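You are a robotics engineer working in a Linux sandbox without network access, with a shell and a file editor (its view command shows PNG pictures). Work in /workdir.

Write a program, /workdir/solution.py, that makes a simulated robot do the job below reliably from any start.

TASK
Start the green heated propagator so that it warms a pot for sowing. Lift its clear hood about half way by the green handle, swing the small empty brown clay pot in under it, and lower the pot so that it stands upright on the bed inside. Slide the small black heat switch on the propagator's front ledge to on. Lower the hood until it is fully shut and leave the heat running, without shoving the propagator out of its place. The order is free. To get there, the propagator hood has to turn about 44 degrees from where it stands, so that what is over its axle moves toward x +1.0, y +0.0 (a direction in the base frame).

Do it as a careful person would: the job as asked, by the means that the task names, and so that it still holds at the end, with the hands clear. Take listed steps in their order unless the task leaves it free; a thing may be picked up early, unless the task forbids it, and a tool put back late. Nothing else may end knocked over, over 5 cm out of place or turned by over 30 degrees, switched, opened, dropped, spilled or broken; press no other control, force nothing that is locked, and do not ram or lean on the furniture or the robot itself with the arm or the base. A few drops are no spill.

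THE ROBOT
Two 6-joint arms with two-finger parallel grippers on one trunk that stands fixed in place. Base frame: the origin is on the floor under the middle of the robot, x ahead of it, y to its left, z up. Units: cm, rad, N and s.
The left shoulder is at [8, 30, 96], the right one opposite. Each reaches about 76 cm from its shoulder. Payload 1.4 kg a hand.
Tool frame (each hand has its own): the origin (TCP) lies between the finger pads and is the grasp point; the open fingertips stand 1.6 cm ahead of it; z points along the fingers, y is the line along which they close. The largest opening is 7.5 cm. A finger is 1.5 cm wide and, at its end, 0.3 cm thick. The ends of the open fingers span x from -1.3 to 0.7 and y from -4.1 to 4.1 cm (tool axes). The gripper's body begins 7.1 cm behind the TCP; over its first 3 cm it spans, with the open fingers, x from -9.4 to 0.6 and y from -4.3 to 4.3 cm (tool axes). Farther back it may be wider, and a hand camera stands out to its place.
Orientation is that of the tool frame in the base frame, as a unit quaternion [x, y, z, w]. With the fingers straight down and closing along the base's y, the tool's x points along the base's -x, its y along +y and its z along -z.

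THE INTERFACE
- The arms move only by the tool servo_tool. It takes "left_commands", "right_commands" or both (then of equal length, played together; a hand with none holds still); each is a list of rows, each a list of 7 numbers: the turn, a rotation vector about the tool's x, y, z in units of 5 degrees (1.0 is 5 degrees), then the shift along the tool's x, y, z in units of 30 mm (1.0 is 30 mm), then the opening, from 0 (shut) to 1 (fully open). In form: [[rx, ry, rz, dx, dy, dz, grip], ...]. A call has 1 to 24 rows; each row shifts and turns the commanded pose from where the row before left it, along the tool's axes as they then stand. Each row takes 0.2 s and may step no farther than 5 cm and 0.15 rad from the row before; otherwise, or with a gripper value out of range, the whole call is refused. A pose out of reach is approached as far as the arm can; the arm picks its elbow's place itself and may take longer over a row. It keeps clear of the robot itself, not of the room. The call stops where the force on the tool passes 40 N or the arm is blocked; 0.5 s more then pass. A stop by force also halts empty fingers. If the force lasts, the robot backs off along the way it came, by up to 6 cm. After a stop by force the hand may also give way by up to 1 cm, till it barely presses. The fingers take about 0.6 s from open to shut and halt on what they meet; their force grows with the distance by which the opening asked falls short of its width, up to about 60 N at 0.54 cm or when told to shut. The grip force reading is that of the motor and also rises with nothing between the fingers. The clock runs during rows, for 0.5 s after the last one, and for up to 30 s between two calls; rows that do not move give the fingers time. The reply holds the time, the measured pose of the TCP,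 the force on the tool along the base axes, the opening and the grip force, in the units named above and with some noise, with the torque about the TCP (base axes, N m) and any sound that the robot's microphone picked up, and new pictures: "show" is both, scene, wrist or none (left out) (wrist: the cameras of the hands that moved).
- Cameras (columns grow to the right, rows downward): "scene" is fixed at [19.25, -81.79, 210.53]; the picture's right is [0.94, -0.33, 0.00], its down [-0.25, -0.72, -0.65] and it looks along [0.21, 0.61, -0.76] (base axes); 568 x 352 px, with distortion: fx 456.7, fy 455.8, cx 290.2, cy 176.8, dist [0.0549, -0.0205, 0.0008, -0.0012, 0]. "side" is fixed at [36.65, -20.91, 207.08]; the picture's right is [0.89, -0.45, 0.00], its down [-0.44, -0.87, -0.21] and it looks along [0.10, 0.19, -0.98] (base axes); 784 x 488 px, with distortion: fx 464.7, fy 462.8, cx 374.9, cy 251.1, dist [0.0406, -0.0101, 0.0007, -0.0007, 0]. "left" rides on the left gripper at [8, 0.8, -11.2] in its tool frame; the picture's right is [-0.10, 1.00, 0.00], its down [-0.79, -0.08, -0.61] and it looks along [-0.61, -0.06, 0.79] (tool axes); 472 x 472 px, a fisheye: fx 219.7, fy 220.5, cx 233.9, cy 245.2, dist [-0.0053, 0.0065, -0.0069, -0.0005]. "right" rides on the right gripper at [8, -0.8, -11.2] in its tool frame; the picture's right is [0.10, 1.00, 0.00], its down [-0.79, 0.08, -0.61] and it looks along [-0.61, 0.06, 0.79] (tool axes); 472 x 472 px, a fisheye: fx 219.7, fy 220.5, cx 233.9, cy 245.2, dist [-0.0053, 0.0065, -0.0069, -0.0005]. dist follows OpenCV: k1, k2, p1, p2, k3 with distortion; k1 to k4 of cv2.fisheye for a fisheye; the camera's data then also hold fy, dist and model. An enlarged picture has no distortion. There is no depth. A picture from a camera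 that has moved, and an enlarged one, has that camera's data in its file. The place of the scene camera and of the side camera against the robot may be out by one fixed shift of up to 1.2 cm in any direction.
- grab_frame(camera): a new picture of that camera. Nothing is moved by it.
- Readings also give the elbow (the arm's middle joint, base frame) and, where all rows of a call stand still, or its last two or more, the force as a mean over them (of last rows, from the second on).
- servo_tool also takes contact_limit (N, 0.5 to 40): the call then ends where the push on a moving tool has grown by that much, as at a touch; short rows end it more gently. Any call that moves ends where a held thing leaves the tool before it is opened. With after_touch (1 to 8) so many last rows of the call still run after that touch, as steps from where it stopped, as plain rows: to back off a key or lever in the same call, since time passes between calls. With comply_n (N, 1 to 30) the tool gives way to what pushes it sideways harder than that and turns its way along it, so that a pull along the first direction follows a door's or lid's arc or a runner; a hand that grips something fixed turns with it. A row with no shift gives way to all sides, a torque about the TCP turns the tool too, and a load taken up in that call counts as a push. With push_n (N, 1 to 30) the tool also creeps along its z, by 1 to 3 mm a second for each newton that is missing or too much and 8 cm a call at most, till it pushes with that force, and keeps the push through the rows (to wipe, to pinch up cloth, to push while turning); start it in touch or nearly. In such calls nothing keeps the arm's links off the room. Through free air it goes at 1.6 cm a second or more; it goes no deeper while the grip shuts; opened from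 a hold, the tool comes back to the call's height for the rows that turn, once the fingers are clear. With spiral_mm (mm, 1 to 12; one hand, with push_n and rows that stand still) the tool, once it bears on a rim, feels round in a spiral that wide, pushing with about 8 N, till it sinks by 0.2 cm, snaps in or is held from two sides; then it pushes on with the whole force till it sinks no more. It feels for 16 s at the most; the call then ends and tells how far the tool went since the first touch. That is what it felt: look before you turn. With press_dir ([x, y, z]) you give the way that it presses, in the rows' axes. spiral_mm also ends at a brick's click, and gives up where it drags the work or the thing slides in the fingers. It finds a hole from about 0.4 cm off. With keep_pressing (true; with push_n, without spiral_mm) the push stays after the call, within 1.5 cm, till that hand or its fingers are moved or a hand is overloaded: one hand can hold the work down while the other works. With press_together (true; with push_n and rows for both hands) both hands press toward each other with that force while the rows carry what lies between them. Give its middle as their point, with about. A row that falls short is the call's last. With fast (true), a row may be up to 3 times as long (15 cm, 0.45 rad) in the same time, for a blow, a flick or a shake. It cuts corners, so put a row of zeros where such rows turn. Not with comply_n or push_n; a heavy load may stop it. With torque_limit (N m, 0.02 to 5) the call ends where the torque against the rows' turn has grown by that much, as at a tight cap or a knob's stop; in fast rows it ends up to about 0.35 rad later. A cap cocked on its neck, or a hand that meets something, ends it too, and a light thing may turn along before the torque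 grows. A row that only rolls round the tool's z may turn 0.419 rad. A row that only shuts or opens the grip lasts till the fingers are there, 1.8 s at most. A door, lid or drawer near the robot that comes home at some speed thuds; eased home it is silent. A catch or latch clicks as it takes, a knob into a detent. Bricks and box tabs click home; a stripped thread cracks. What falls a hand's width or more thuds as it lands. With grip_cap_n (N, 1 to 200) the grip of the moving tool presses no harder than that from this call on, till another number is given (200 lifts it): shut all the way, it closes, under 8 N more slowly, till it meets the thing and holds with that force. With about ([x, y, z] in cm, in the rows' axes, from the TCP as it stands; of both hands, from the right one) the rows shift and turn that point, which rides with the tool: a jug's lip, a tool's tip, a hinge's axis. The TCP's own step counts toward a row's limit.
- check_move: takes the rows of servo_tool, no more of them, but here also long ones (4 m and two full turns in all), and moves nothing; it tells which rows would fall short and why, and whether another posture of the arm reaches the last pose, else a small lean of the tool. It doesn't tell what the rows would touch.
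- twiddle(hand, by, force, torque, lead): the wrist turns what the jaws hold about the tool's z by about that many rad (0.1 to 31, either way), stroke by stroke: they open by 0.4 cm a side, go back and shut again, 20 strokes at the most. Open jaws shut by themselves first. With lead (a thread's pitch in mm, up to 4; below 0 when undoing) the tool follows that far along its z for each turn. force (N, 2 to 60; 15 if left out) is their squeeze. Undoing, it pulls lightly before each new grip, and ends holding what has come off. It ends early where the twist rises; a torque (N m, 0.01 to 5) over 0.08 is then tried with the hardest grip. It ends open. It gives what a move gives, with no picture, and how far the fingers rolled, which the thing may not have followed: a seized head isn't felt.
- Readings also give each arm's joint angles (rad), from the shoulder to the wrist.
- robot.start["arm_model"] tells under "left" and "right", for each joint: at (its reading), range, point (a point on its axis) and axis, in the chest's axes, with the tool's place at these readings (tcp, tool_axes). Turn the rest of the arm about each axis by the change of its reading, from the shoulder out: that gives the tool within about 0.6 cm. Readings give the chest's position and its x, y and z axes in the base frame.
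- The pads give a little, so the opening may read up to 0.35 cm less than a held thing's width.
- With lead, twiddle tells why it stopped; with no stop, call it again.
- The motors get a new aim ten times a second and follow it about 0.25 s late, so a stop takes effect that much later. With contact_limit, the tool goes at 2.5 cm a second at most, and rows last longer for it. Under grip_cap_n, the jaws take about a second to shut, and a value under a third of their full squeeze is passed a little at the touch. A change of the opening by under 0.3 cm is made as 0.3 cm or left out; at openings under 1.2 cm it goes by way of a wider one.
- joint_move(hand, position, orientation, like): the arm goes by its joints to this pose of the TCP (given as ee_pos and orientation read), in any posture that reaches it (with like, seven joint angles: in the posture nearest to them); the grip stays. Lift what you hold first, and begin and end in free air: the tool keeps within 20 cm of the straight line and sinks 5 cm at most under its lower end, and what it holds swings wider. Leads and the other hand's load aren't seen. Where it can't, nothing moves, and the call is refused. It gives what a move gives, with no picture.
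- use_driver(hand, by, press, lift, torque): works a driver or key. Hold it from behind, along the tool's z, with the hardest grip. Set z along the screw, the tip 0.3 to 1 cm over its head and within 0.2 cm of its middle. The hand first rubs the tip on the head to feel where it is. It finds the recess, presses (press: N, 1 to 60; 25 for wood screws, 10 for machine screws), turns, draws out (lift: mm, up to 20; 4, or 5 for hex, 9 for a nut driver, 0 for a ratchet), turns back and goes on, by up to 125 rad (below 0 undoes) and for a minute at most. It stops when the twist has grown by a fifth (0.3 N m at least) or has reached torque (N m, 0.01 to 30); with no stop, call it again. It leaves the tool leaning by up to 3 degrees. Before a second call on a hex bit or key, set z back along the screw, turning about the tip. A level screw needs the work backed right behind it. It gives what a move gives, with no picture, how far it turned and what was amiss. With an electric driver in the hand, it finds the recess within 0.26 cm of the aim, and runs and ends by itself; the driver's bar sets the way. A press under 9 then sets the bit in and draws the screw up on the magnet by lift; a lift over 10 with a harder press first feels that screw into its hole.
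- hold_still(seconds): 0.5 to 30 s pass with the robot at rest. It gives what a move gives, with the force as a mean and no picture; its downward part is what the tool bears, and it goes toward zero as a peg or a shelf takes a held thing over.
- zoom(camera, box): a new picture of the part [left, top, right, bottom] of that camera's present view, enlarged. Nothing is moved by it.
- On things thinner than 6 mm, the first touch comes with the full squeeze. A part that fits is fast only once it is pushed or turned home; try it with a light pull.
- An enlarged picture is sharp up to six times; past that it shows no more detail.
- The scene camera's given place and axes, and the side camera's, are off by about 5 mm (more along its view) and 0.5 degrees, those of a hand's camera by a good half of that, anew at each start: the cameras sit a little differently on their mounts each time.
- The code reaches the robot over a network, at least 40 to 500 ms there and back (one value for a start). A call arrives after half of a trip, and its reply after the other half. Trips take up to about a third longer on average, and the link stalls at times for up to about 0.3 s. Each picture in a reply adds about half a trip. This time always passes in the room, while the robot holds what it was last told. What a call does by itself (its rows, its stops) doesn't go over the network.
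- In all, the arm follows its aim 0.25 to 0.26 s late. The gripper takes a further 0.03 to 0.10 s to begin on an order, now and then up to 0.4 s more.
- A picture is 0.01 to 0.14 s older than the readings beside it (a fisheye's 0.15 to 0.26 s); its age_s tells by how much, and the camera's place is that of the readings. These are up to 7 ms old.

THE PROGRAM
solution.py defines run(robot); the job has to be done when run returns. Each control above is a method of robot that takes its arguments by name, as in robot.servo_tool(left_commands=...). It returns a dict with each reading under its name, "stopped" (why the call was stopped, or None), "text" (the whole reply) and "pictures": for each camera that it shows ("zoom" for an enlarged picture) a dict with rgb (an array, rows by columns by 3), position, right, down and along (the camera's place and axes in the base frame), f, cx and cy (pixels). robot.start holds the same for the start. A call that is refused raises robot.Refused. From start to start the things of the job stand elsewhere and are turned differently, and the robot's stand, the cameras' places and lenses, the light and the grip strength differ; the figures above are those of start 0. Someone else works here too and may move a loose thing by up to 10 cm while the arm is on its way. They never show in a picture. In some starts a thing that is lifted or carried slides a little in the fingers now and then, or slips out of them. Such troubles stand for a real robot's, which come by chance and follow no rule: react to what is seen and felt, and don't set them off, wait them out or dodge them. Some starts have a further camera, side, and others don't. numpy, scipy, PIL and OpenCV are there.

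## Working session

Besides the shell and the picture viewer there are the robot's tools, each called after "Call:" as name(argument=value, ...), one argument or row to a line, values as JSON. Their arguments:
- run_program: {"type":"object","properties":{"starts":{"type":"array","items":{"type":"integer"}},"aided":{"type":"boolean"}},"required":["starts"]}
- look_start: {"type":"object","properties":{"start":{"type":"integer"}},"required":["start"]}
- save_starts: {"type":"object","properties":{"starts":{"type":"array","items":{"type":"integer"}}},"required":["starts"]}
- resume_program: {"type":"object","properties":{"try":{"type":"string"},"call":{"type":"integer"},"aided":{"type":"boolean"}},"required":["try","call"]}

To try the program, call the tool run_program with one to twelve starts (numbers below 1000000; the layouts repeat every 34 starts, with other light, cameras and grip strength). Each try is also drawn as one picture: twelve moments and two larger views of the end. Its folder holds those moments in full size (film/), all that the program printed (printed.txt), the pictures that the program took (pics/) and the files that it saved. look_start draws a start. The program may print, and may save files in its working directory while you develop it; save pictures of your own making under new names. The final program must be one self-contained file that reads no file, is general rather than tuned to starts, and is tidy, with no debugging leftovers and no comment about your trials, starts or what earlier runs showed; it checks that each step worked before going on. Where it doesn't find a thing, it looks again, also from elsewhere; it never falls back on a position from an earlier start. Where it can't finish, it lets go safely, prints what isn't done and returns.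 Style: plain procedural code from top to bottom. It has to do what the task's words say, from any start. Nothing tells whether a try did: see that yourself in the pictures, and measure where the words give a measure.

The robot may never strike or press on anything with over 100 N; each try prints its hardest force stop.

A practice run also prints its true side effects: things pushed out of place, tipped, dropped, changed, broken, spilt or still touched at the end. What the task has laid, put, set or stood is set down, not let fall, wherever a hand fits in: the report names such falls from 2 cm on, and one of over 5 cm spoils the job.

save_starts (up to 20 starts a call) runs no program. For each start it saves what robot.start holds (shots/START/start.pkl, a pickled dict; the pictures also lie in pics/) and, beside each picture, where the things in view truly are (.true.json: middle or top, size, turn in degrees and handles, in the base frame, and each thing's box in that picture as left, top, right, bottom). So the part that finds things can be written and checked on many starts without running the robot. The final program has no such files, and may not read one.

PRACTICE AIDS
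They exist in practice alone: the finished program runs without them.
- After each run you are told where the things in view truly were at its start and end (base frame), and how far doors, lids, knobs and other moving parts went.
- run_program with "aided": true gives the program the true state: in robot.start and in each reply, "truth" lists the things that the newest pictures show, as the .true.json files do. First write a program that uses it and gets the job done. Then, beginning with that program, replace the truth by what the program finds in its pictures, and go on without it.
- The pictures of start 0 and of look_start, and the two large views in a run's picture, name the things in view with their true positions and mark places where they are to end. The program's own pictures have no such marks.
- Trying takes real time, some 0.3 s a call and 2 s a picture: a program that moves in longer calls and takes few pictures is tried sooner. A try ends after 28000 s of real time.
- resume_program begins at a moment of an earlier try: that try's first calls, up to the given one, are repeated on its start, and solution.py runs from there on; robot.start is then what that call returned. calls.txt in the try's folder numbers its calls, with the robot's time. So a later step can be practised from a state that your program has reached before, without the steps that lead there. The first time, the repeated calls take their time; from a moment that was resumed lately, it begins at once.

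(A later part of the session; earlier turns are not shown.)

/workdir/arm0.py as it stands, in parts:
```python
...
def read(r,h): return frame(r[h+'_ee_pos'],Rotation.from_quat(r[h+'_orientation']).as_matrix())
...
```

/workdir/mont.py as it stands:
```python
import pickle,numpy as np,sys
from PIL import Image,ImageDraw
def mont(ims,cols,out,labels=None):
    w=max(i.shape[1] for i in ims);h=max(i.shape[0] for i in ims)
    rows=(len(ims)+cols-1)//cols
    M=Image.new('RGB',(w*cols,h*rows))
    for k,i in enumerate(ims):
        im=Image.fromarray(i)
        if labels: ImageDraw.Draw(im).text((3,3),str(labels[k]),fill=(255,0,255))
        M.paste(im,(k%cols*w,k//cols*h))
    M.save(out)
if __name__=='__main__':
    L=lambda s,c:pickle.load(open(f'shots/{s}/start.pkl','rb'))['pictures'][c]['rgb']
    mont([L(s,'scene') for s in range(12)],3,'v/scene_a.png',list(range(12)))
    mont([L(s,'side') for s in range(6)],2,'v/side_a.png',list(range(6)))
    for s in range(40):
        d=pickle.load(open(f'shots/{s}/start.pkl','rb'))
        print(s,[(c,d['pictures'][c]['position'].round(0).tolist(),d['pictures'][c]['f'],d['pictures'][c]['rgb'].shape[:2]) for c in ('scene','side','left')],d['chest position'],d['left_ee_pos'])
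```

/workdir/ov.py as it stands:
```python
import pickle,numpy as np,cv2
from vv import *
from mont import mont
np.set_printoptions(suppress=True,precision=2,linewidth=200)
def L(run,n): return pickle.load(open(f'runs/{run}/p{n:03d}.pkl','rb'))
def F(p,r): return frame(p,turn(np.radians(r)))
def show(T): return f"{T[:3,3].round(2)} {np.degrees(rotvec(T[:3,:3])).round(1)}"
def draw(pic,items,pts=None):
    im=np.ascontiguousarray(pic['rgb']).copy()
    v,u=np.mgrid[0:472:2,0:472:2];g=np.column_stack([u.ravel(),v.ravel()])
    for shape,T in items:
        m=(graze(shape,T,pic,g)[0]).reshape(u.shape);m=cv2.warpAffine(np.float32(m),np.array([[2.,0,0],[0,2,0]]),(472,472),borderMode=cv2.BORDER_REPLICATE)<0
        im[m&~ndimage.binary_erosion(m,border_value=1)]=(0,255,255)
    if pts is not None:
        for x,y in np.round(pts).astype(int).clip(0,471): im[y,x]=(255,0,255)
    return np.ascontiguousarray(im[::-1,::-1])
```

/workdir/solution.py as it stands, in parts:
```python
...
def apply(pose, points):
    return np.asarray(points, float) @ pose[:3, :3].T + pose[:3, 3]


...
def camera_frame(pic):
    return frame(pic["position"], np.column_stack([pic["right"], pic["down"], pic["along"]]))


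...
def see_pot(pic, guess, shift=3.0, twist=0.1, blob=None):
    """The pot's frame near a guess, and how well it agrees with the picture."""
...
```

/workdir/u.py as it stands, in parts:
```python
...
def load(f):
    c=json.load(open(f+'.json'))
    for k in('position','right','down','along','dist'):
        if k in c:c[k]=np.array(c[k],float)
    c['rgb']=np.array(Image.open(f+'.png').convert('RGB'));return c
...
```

View /workdir/v/end19.png

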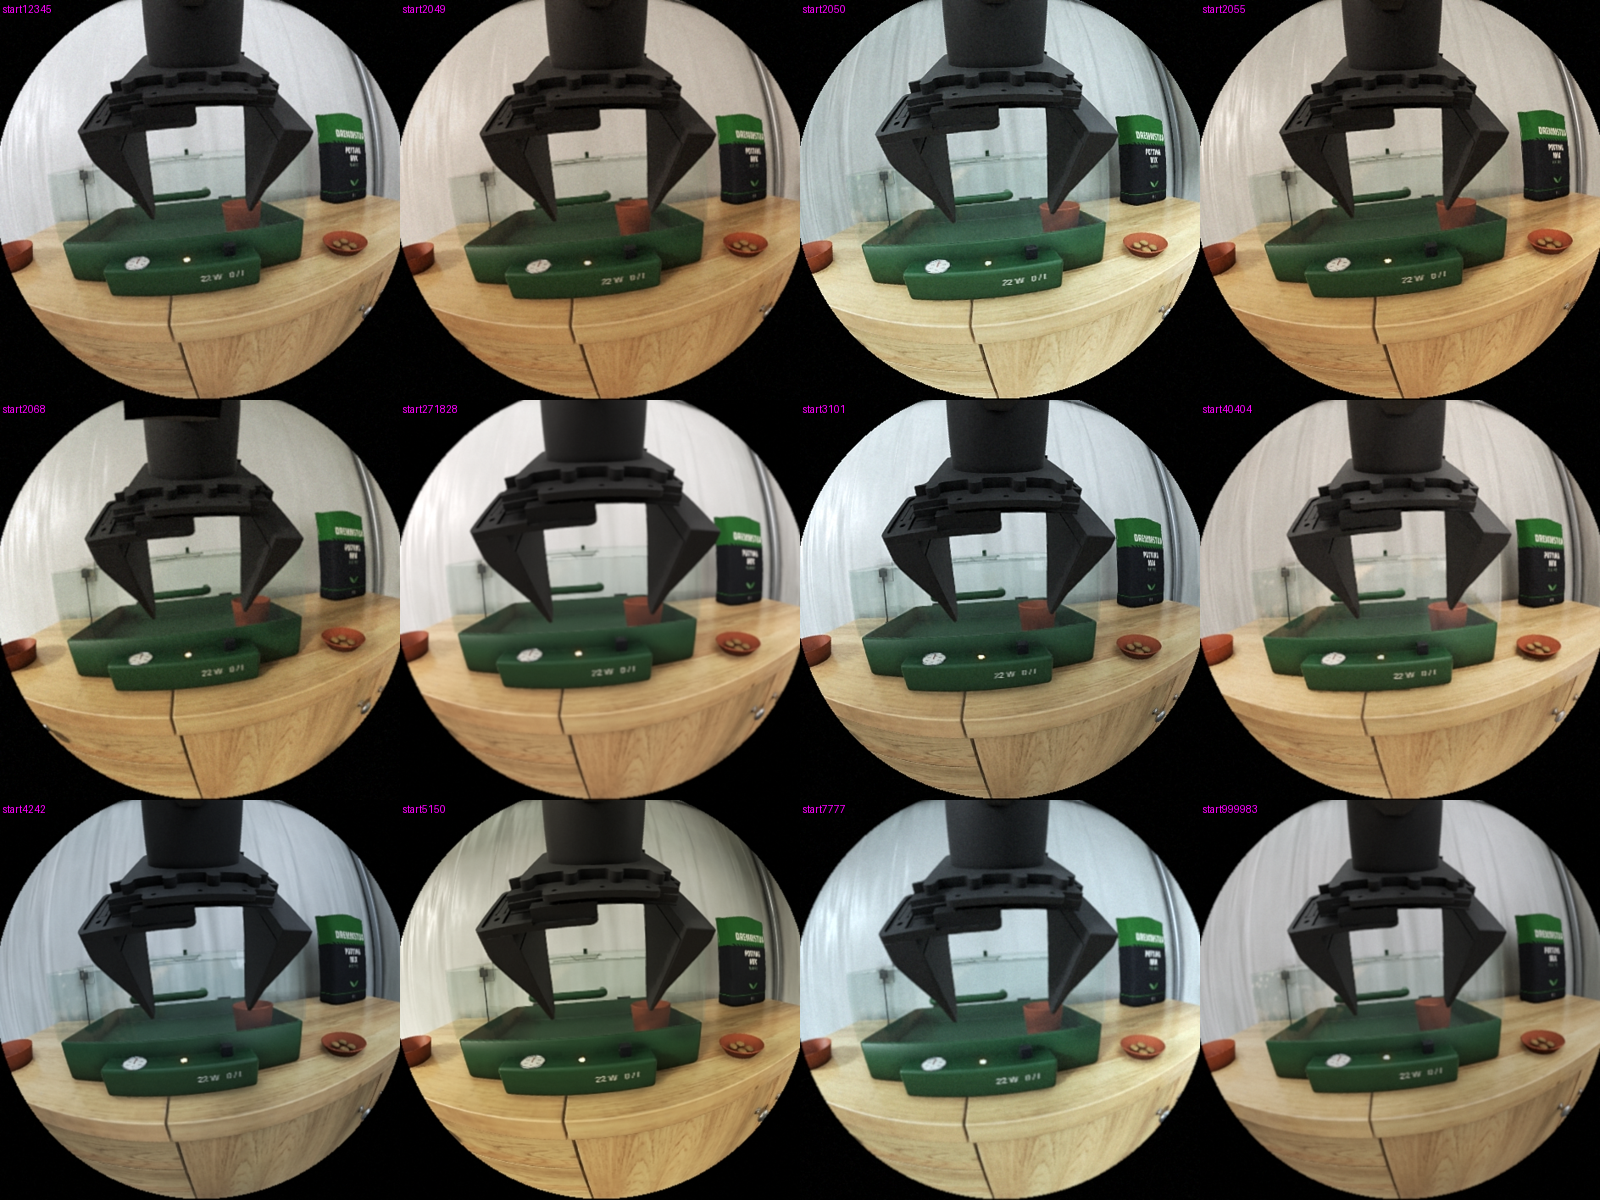

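View /workdir/v/long19.png

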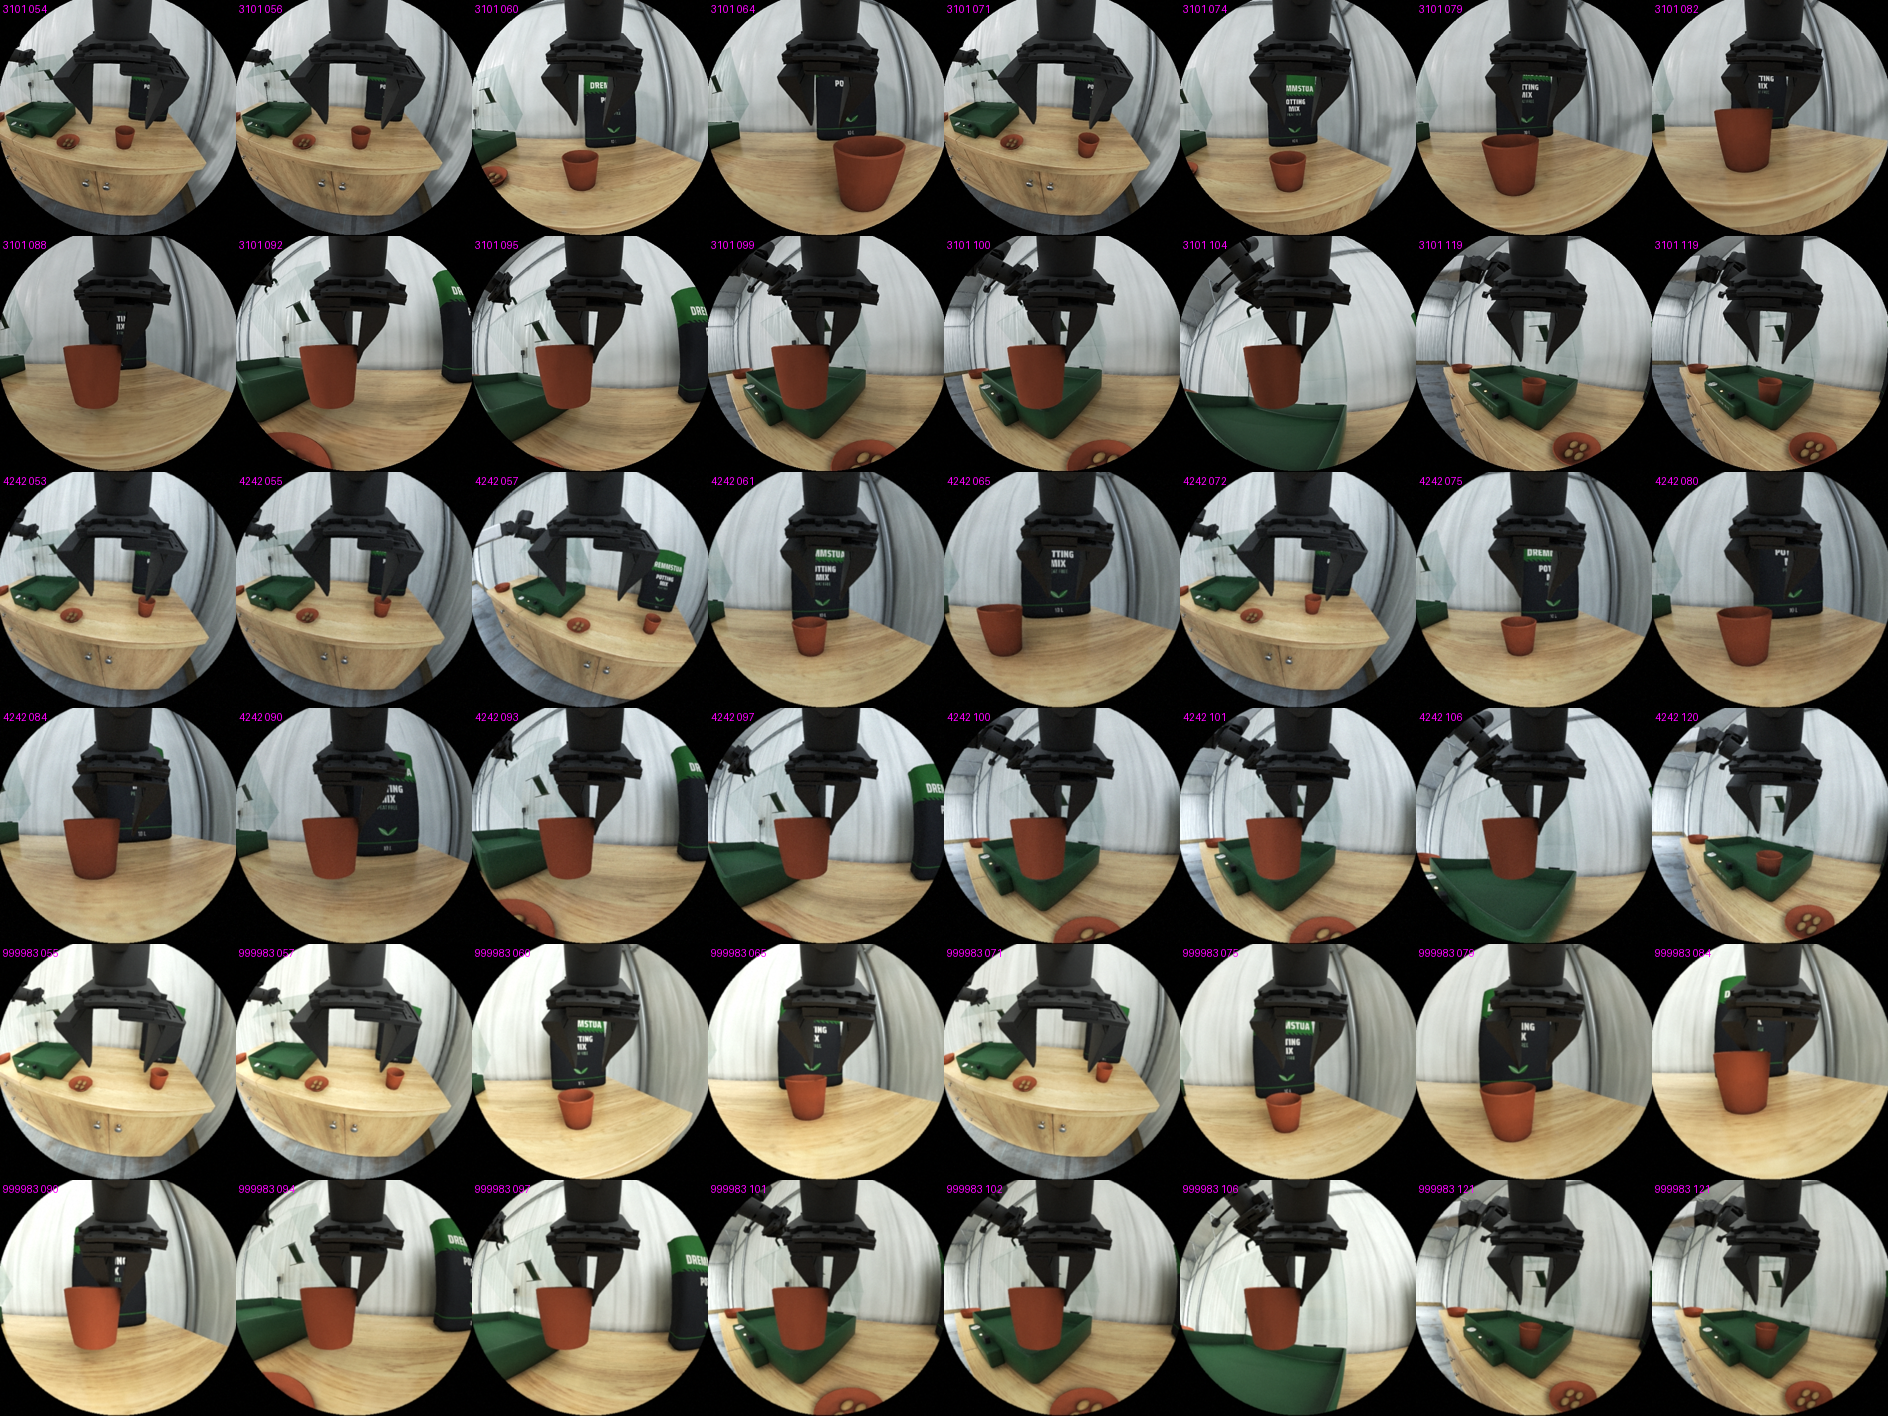

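```bash
cd /workdir && cat > t14.py <<'E'
import glob,json,re
from ov import *
from PIL import Image
t=open('runs/017_start71/log.txt').read()
n,p,r=re.search(r'#(\d+) pic .*\n +sight held \[(.*?)\] \[(.*?)\]',t).groups()
G=inv(camera_frame(L('017_start71',int(n))['pic']))@F(np.array(p.split(),float),np.array(r.split(),float))
for run in sorted(glob.glob('runs/019_*')):
    fs=sorted(glob.glob(run+'/pics/*right.png'))[-8:-1];P=[]
    for f in fs:
        pic={k:(np.array(v) if isinstance(v,list) else v) for k,v in json.load(open(f[:-3]+'json')).items()};pic['rgb']=np.array(Image.open(f).convert('RGB'))
        C=camera_frame(pic);T,s=see_pot(pic,C@G,3,.4);P.append((apply(inv(C)@T,[0,0,3.5]),s))
    print(run[9:],np.round([(p-P[0][0])@G[:3,2] for p,_ in P[1:]],1),round(min(s for _,s in P),2))
E
python t14.py; cmp solution.py runs/019_start2049/solution.py && echo "same file as tried"; grep -n "#" solution.py | grep -v -- "-----"
```

```text
start12345 [0.1 0.1 0.1 0.1 0.  0.1] 0.91
start2049 [0. 0. 0. 0. 0. 0.] 0.91
start2050 [0.  0.1 0.  0.1 0.1 0. ] 0.89
start2055 [ 0.2  0.1 -0.1 -0.1 -0.  -0.1] 0.84
start2068 [0.1 0.1 0.1 0.  0.1 0.1] 0.92
start271828 [-0.  -0.  -0.  -0.1 -0.  -0.1] 0.89
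start3101 [-0.  -0.  -0.1 -0.1 -0.1 -0.1] 0.87
start40404 [0.1 0.1 0.2 0.1 0.1 0.1] 0.88
start4242 [0.1 0.1 0.1 0.1 0.1 0.1] 0.91
start5150 [-0.1 -0.  -0.1 -0.1 -0.1 -0.1] 0.91
start7777 [-0.  0. -0.  0.  0. -0.] 0.85
start999983 [ 0.1  0.1  0.   0.   0.  -0. ] 0.89
same file as tried
15:# The propagator's frame: on the bench under the middle of the tray's front wall, x to the rear.
25:# The pot's frame: in the middle of its foot, z toward its mouth.
28:# Corners of the end of the fully open +y finger, in the tool frame; the first two are its tip.
34:# In the base frame.
```

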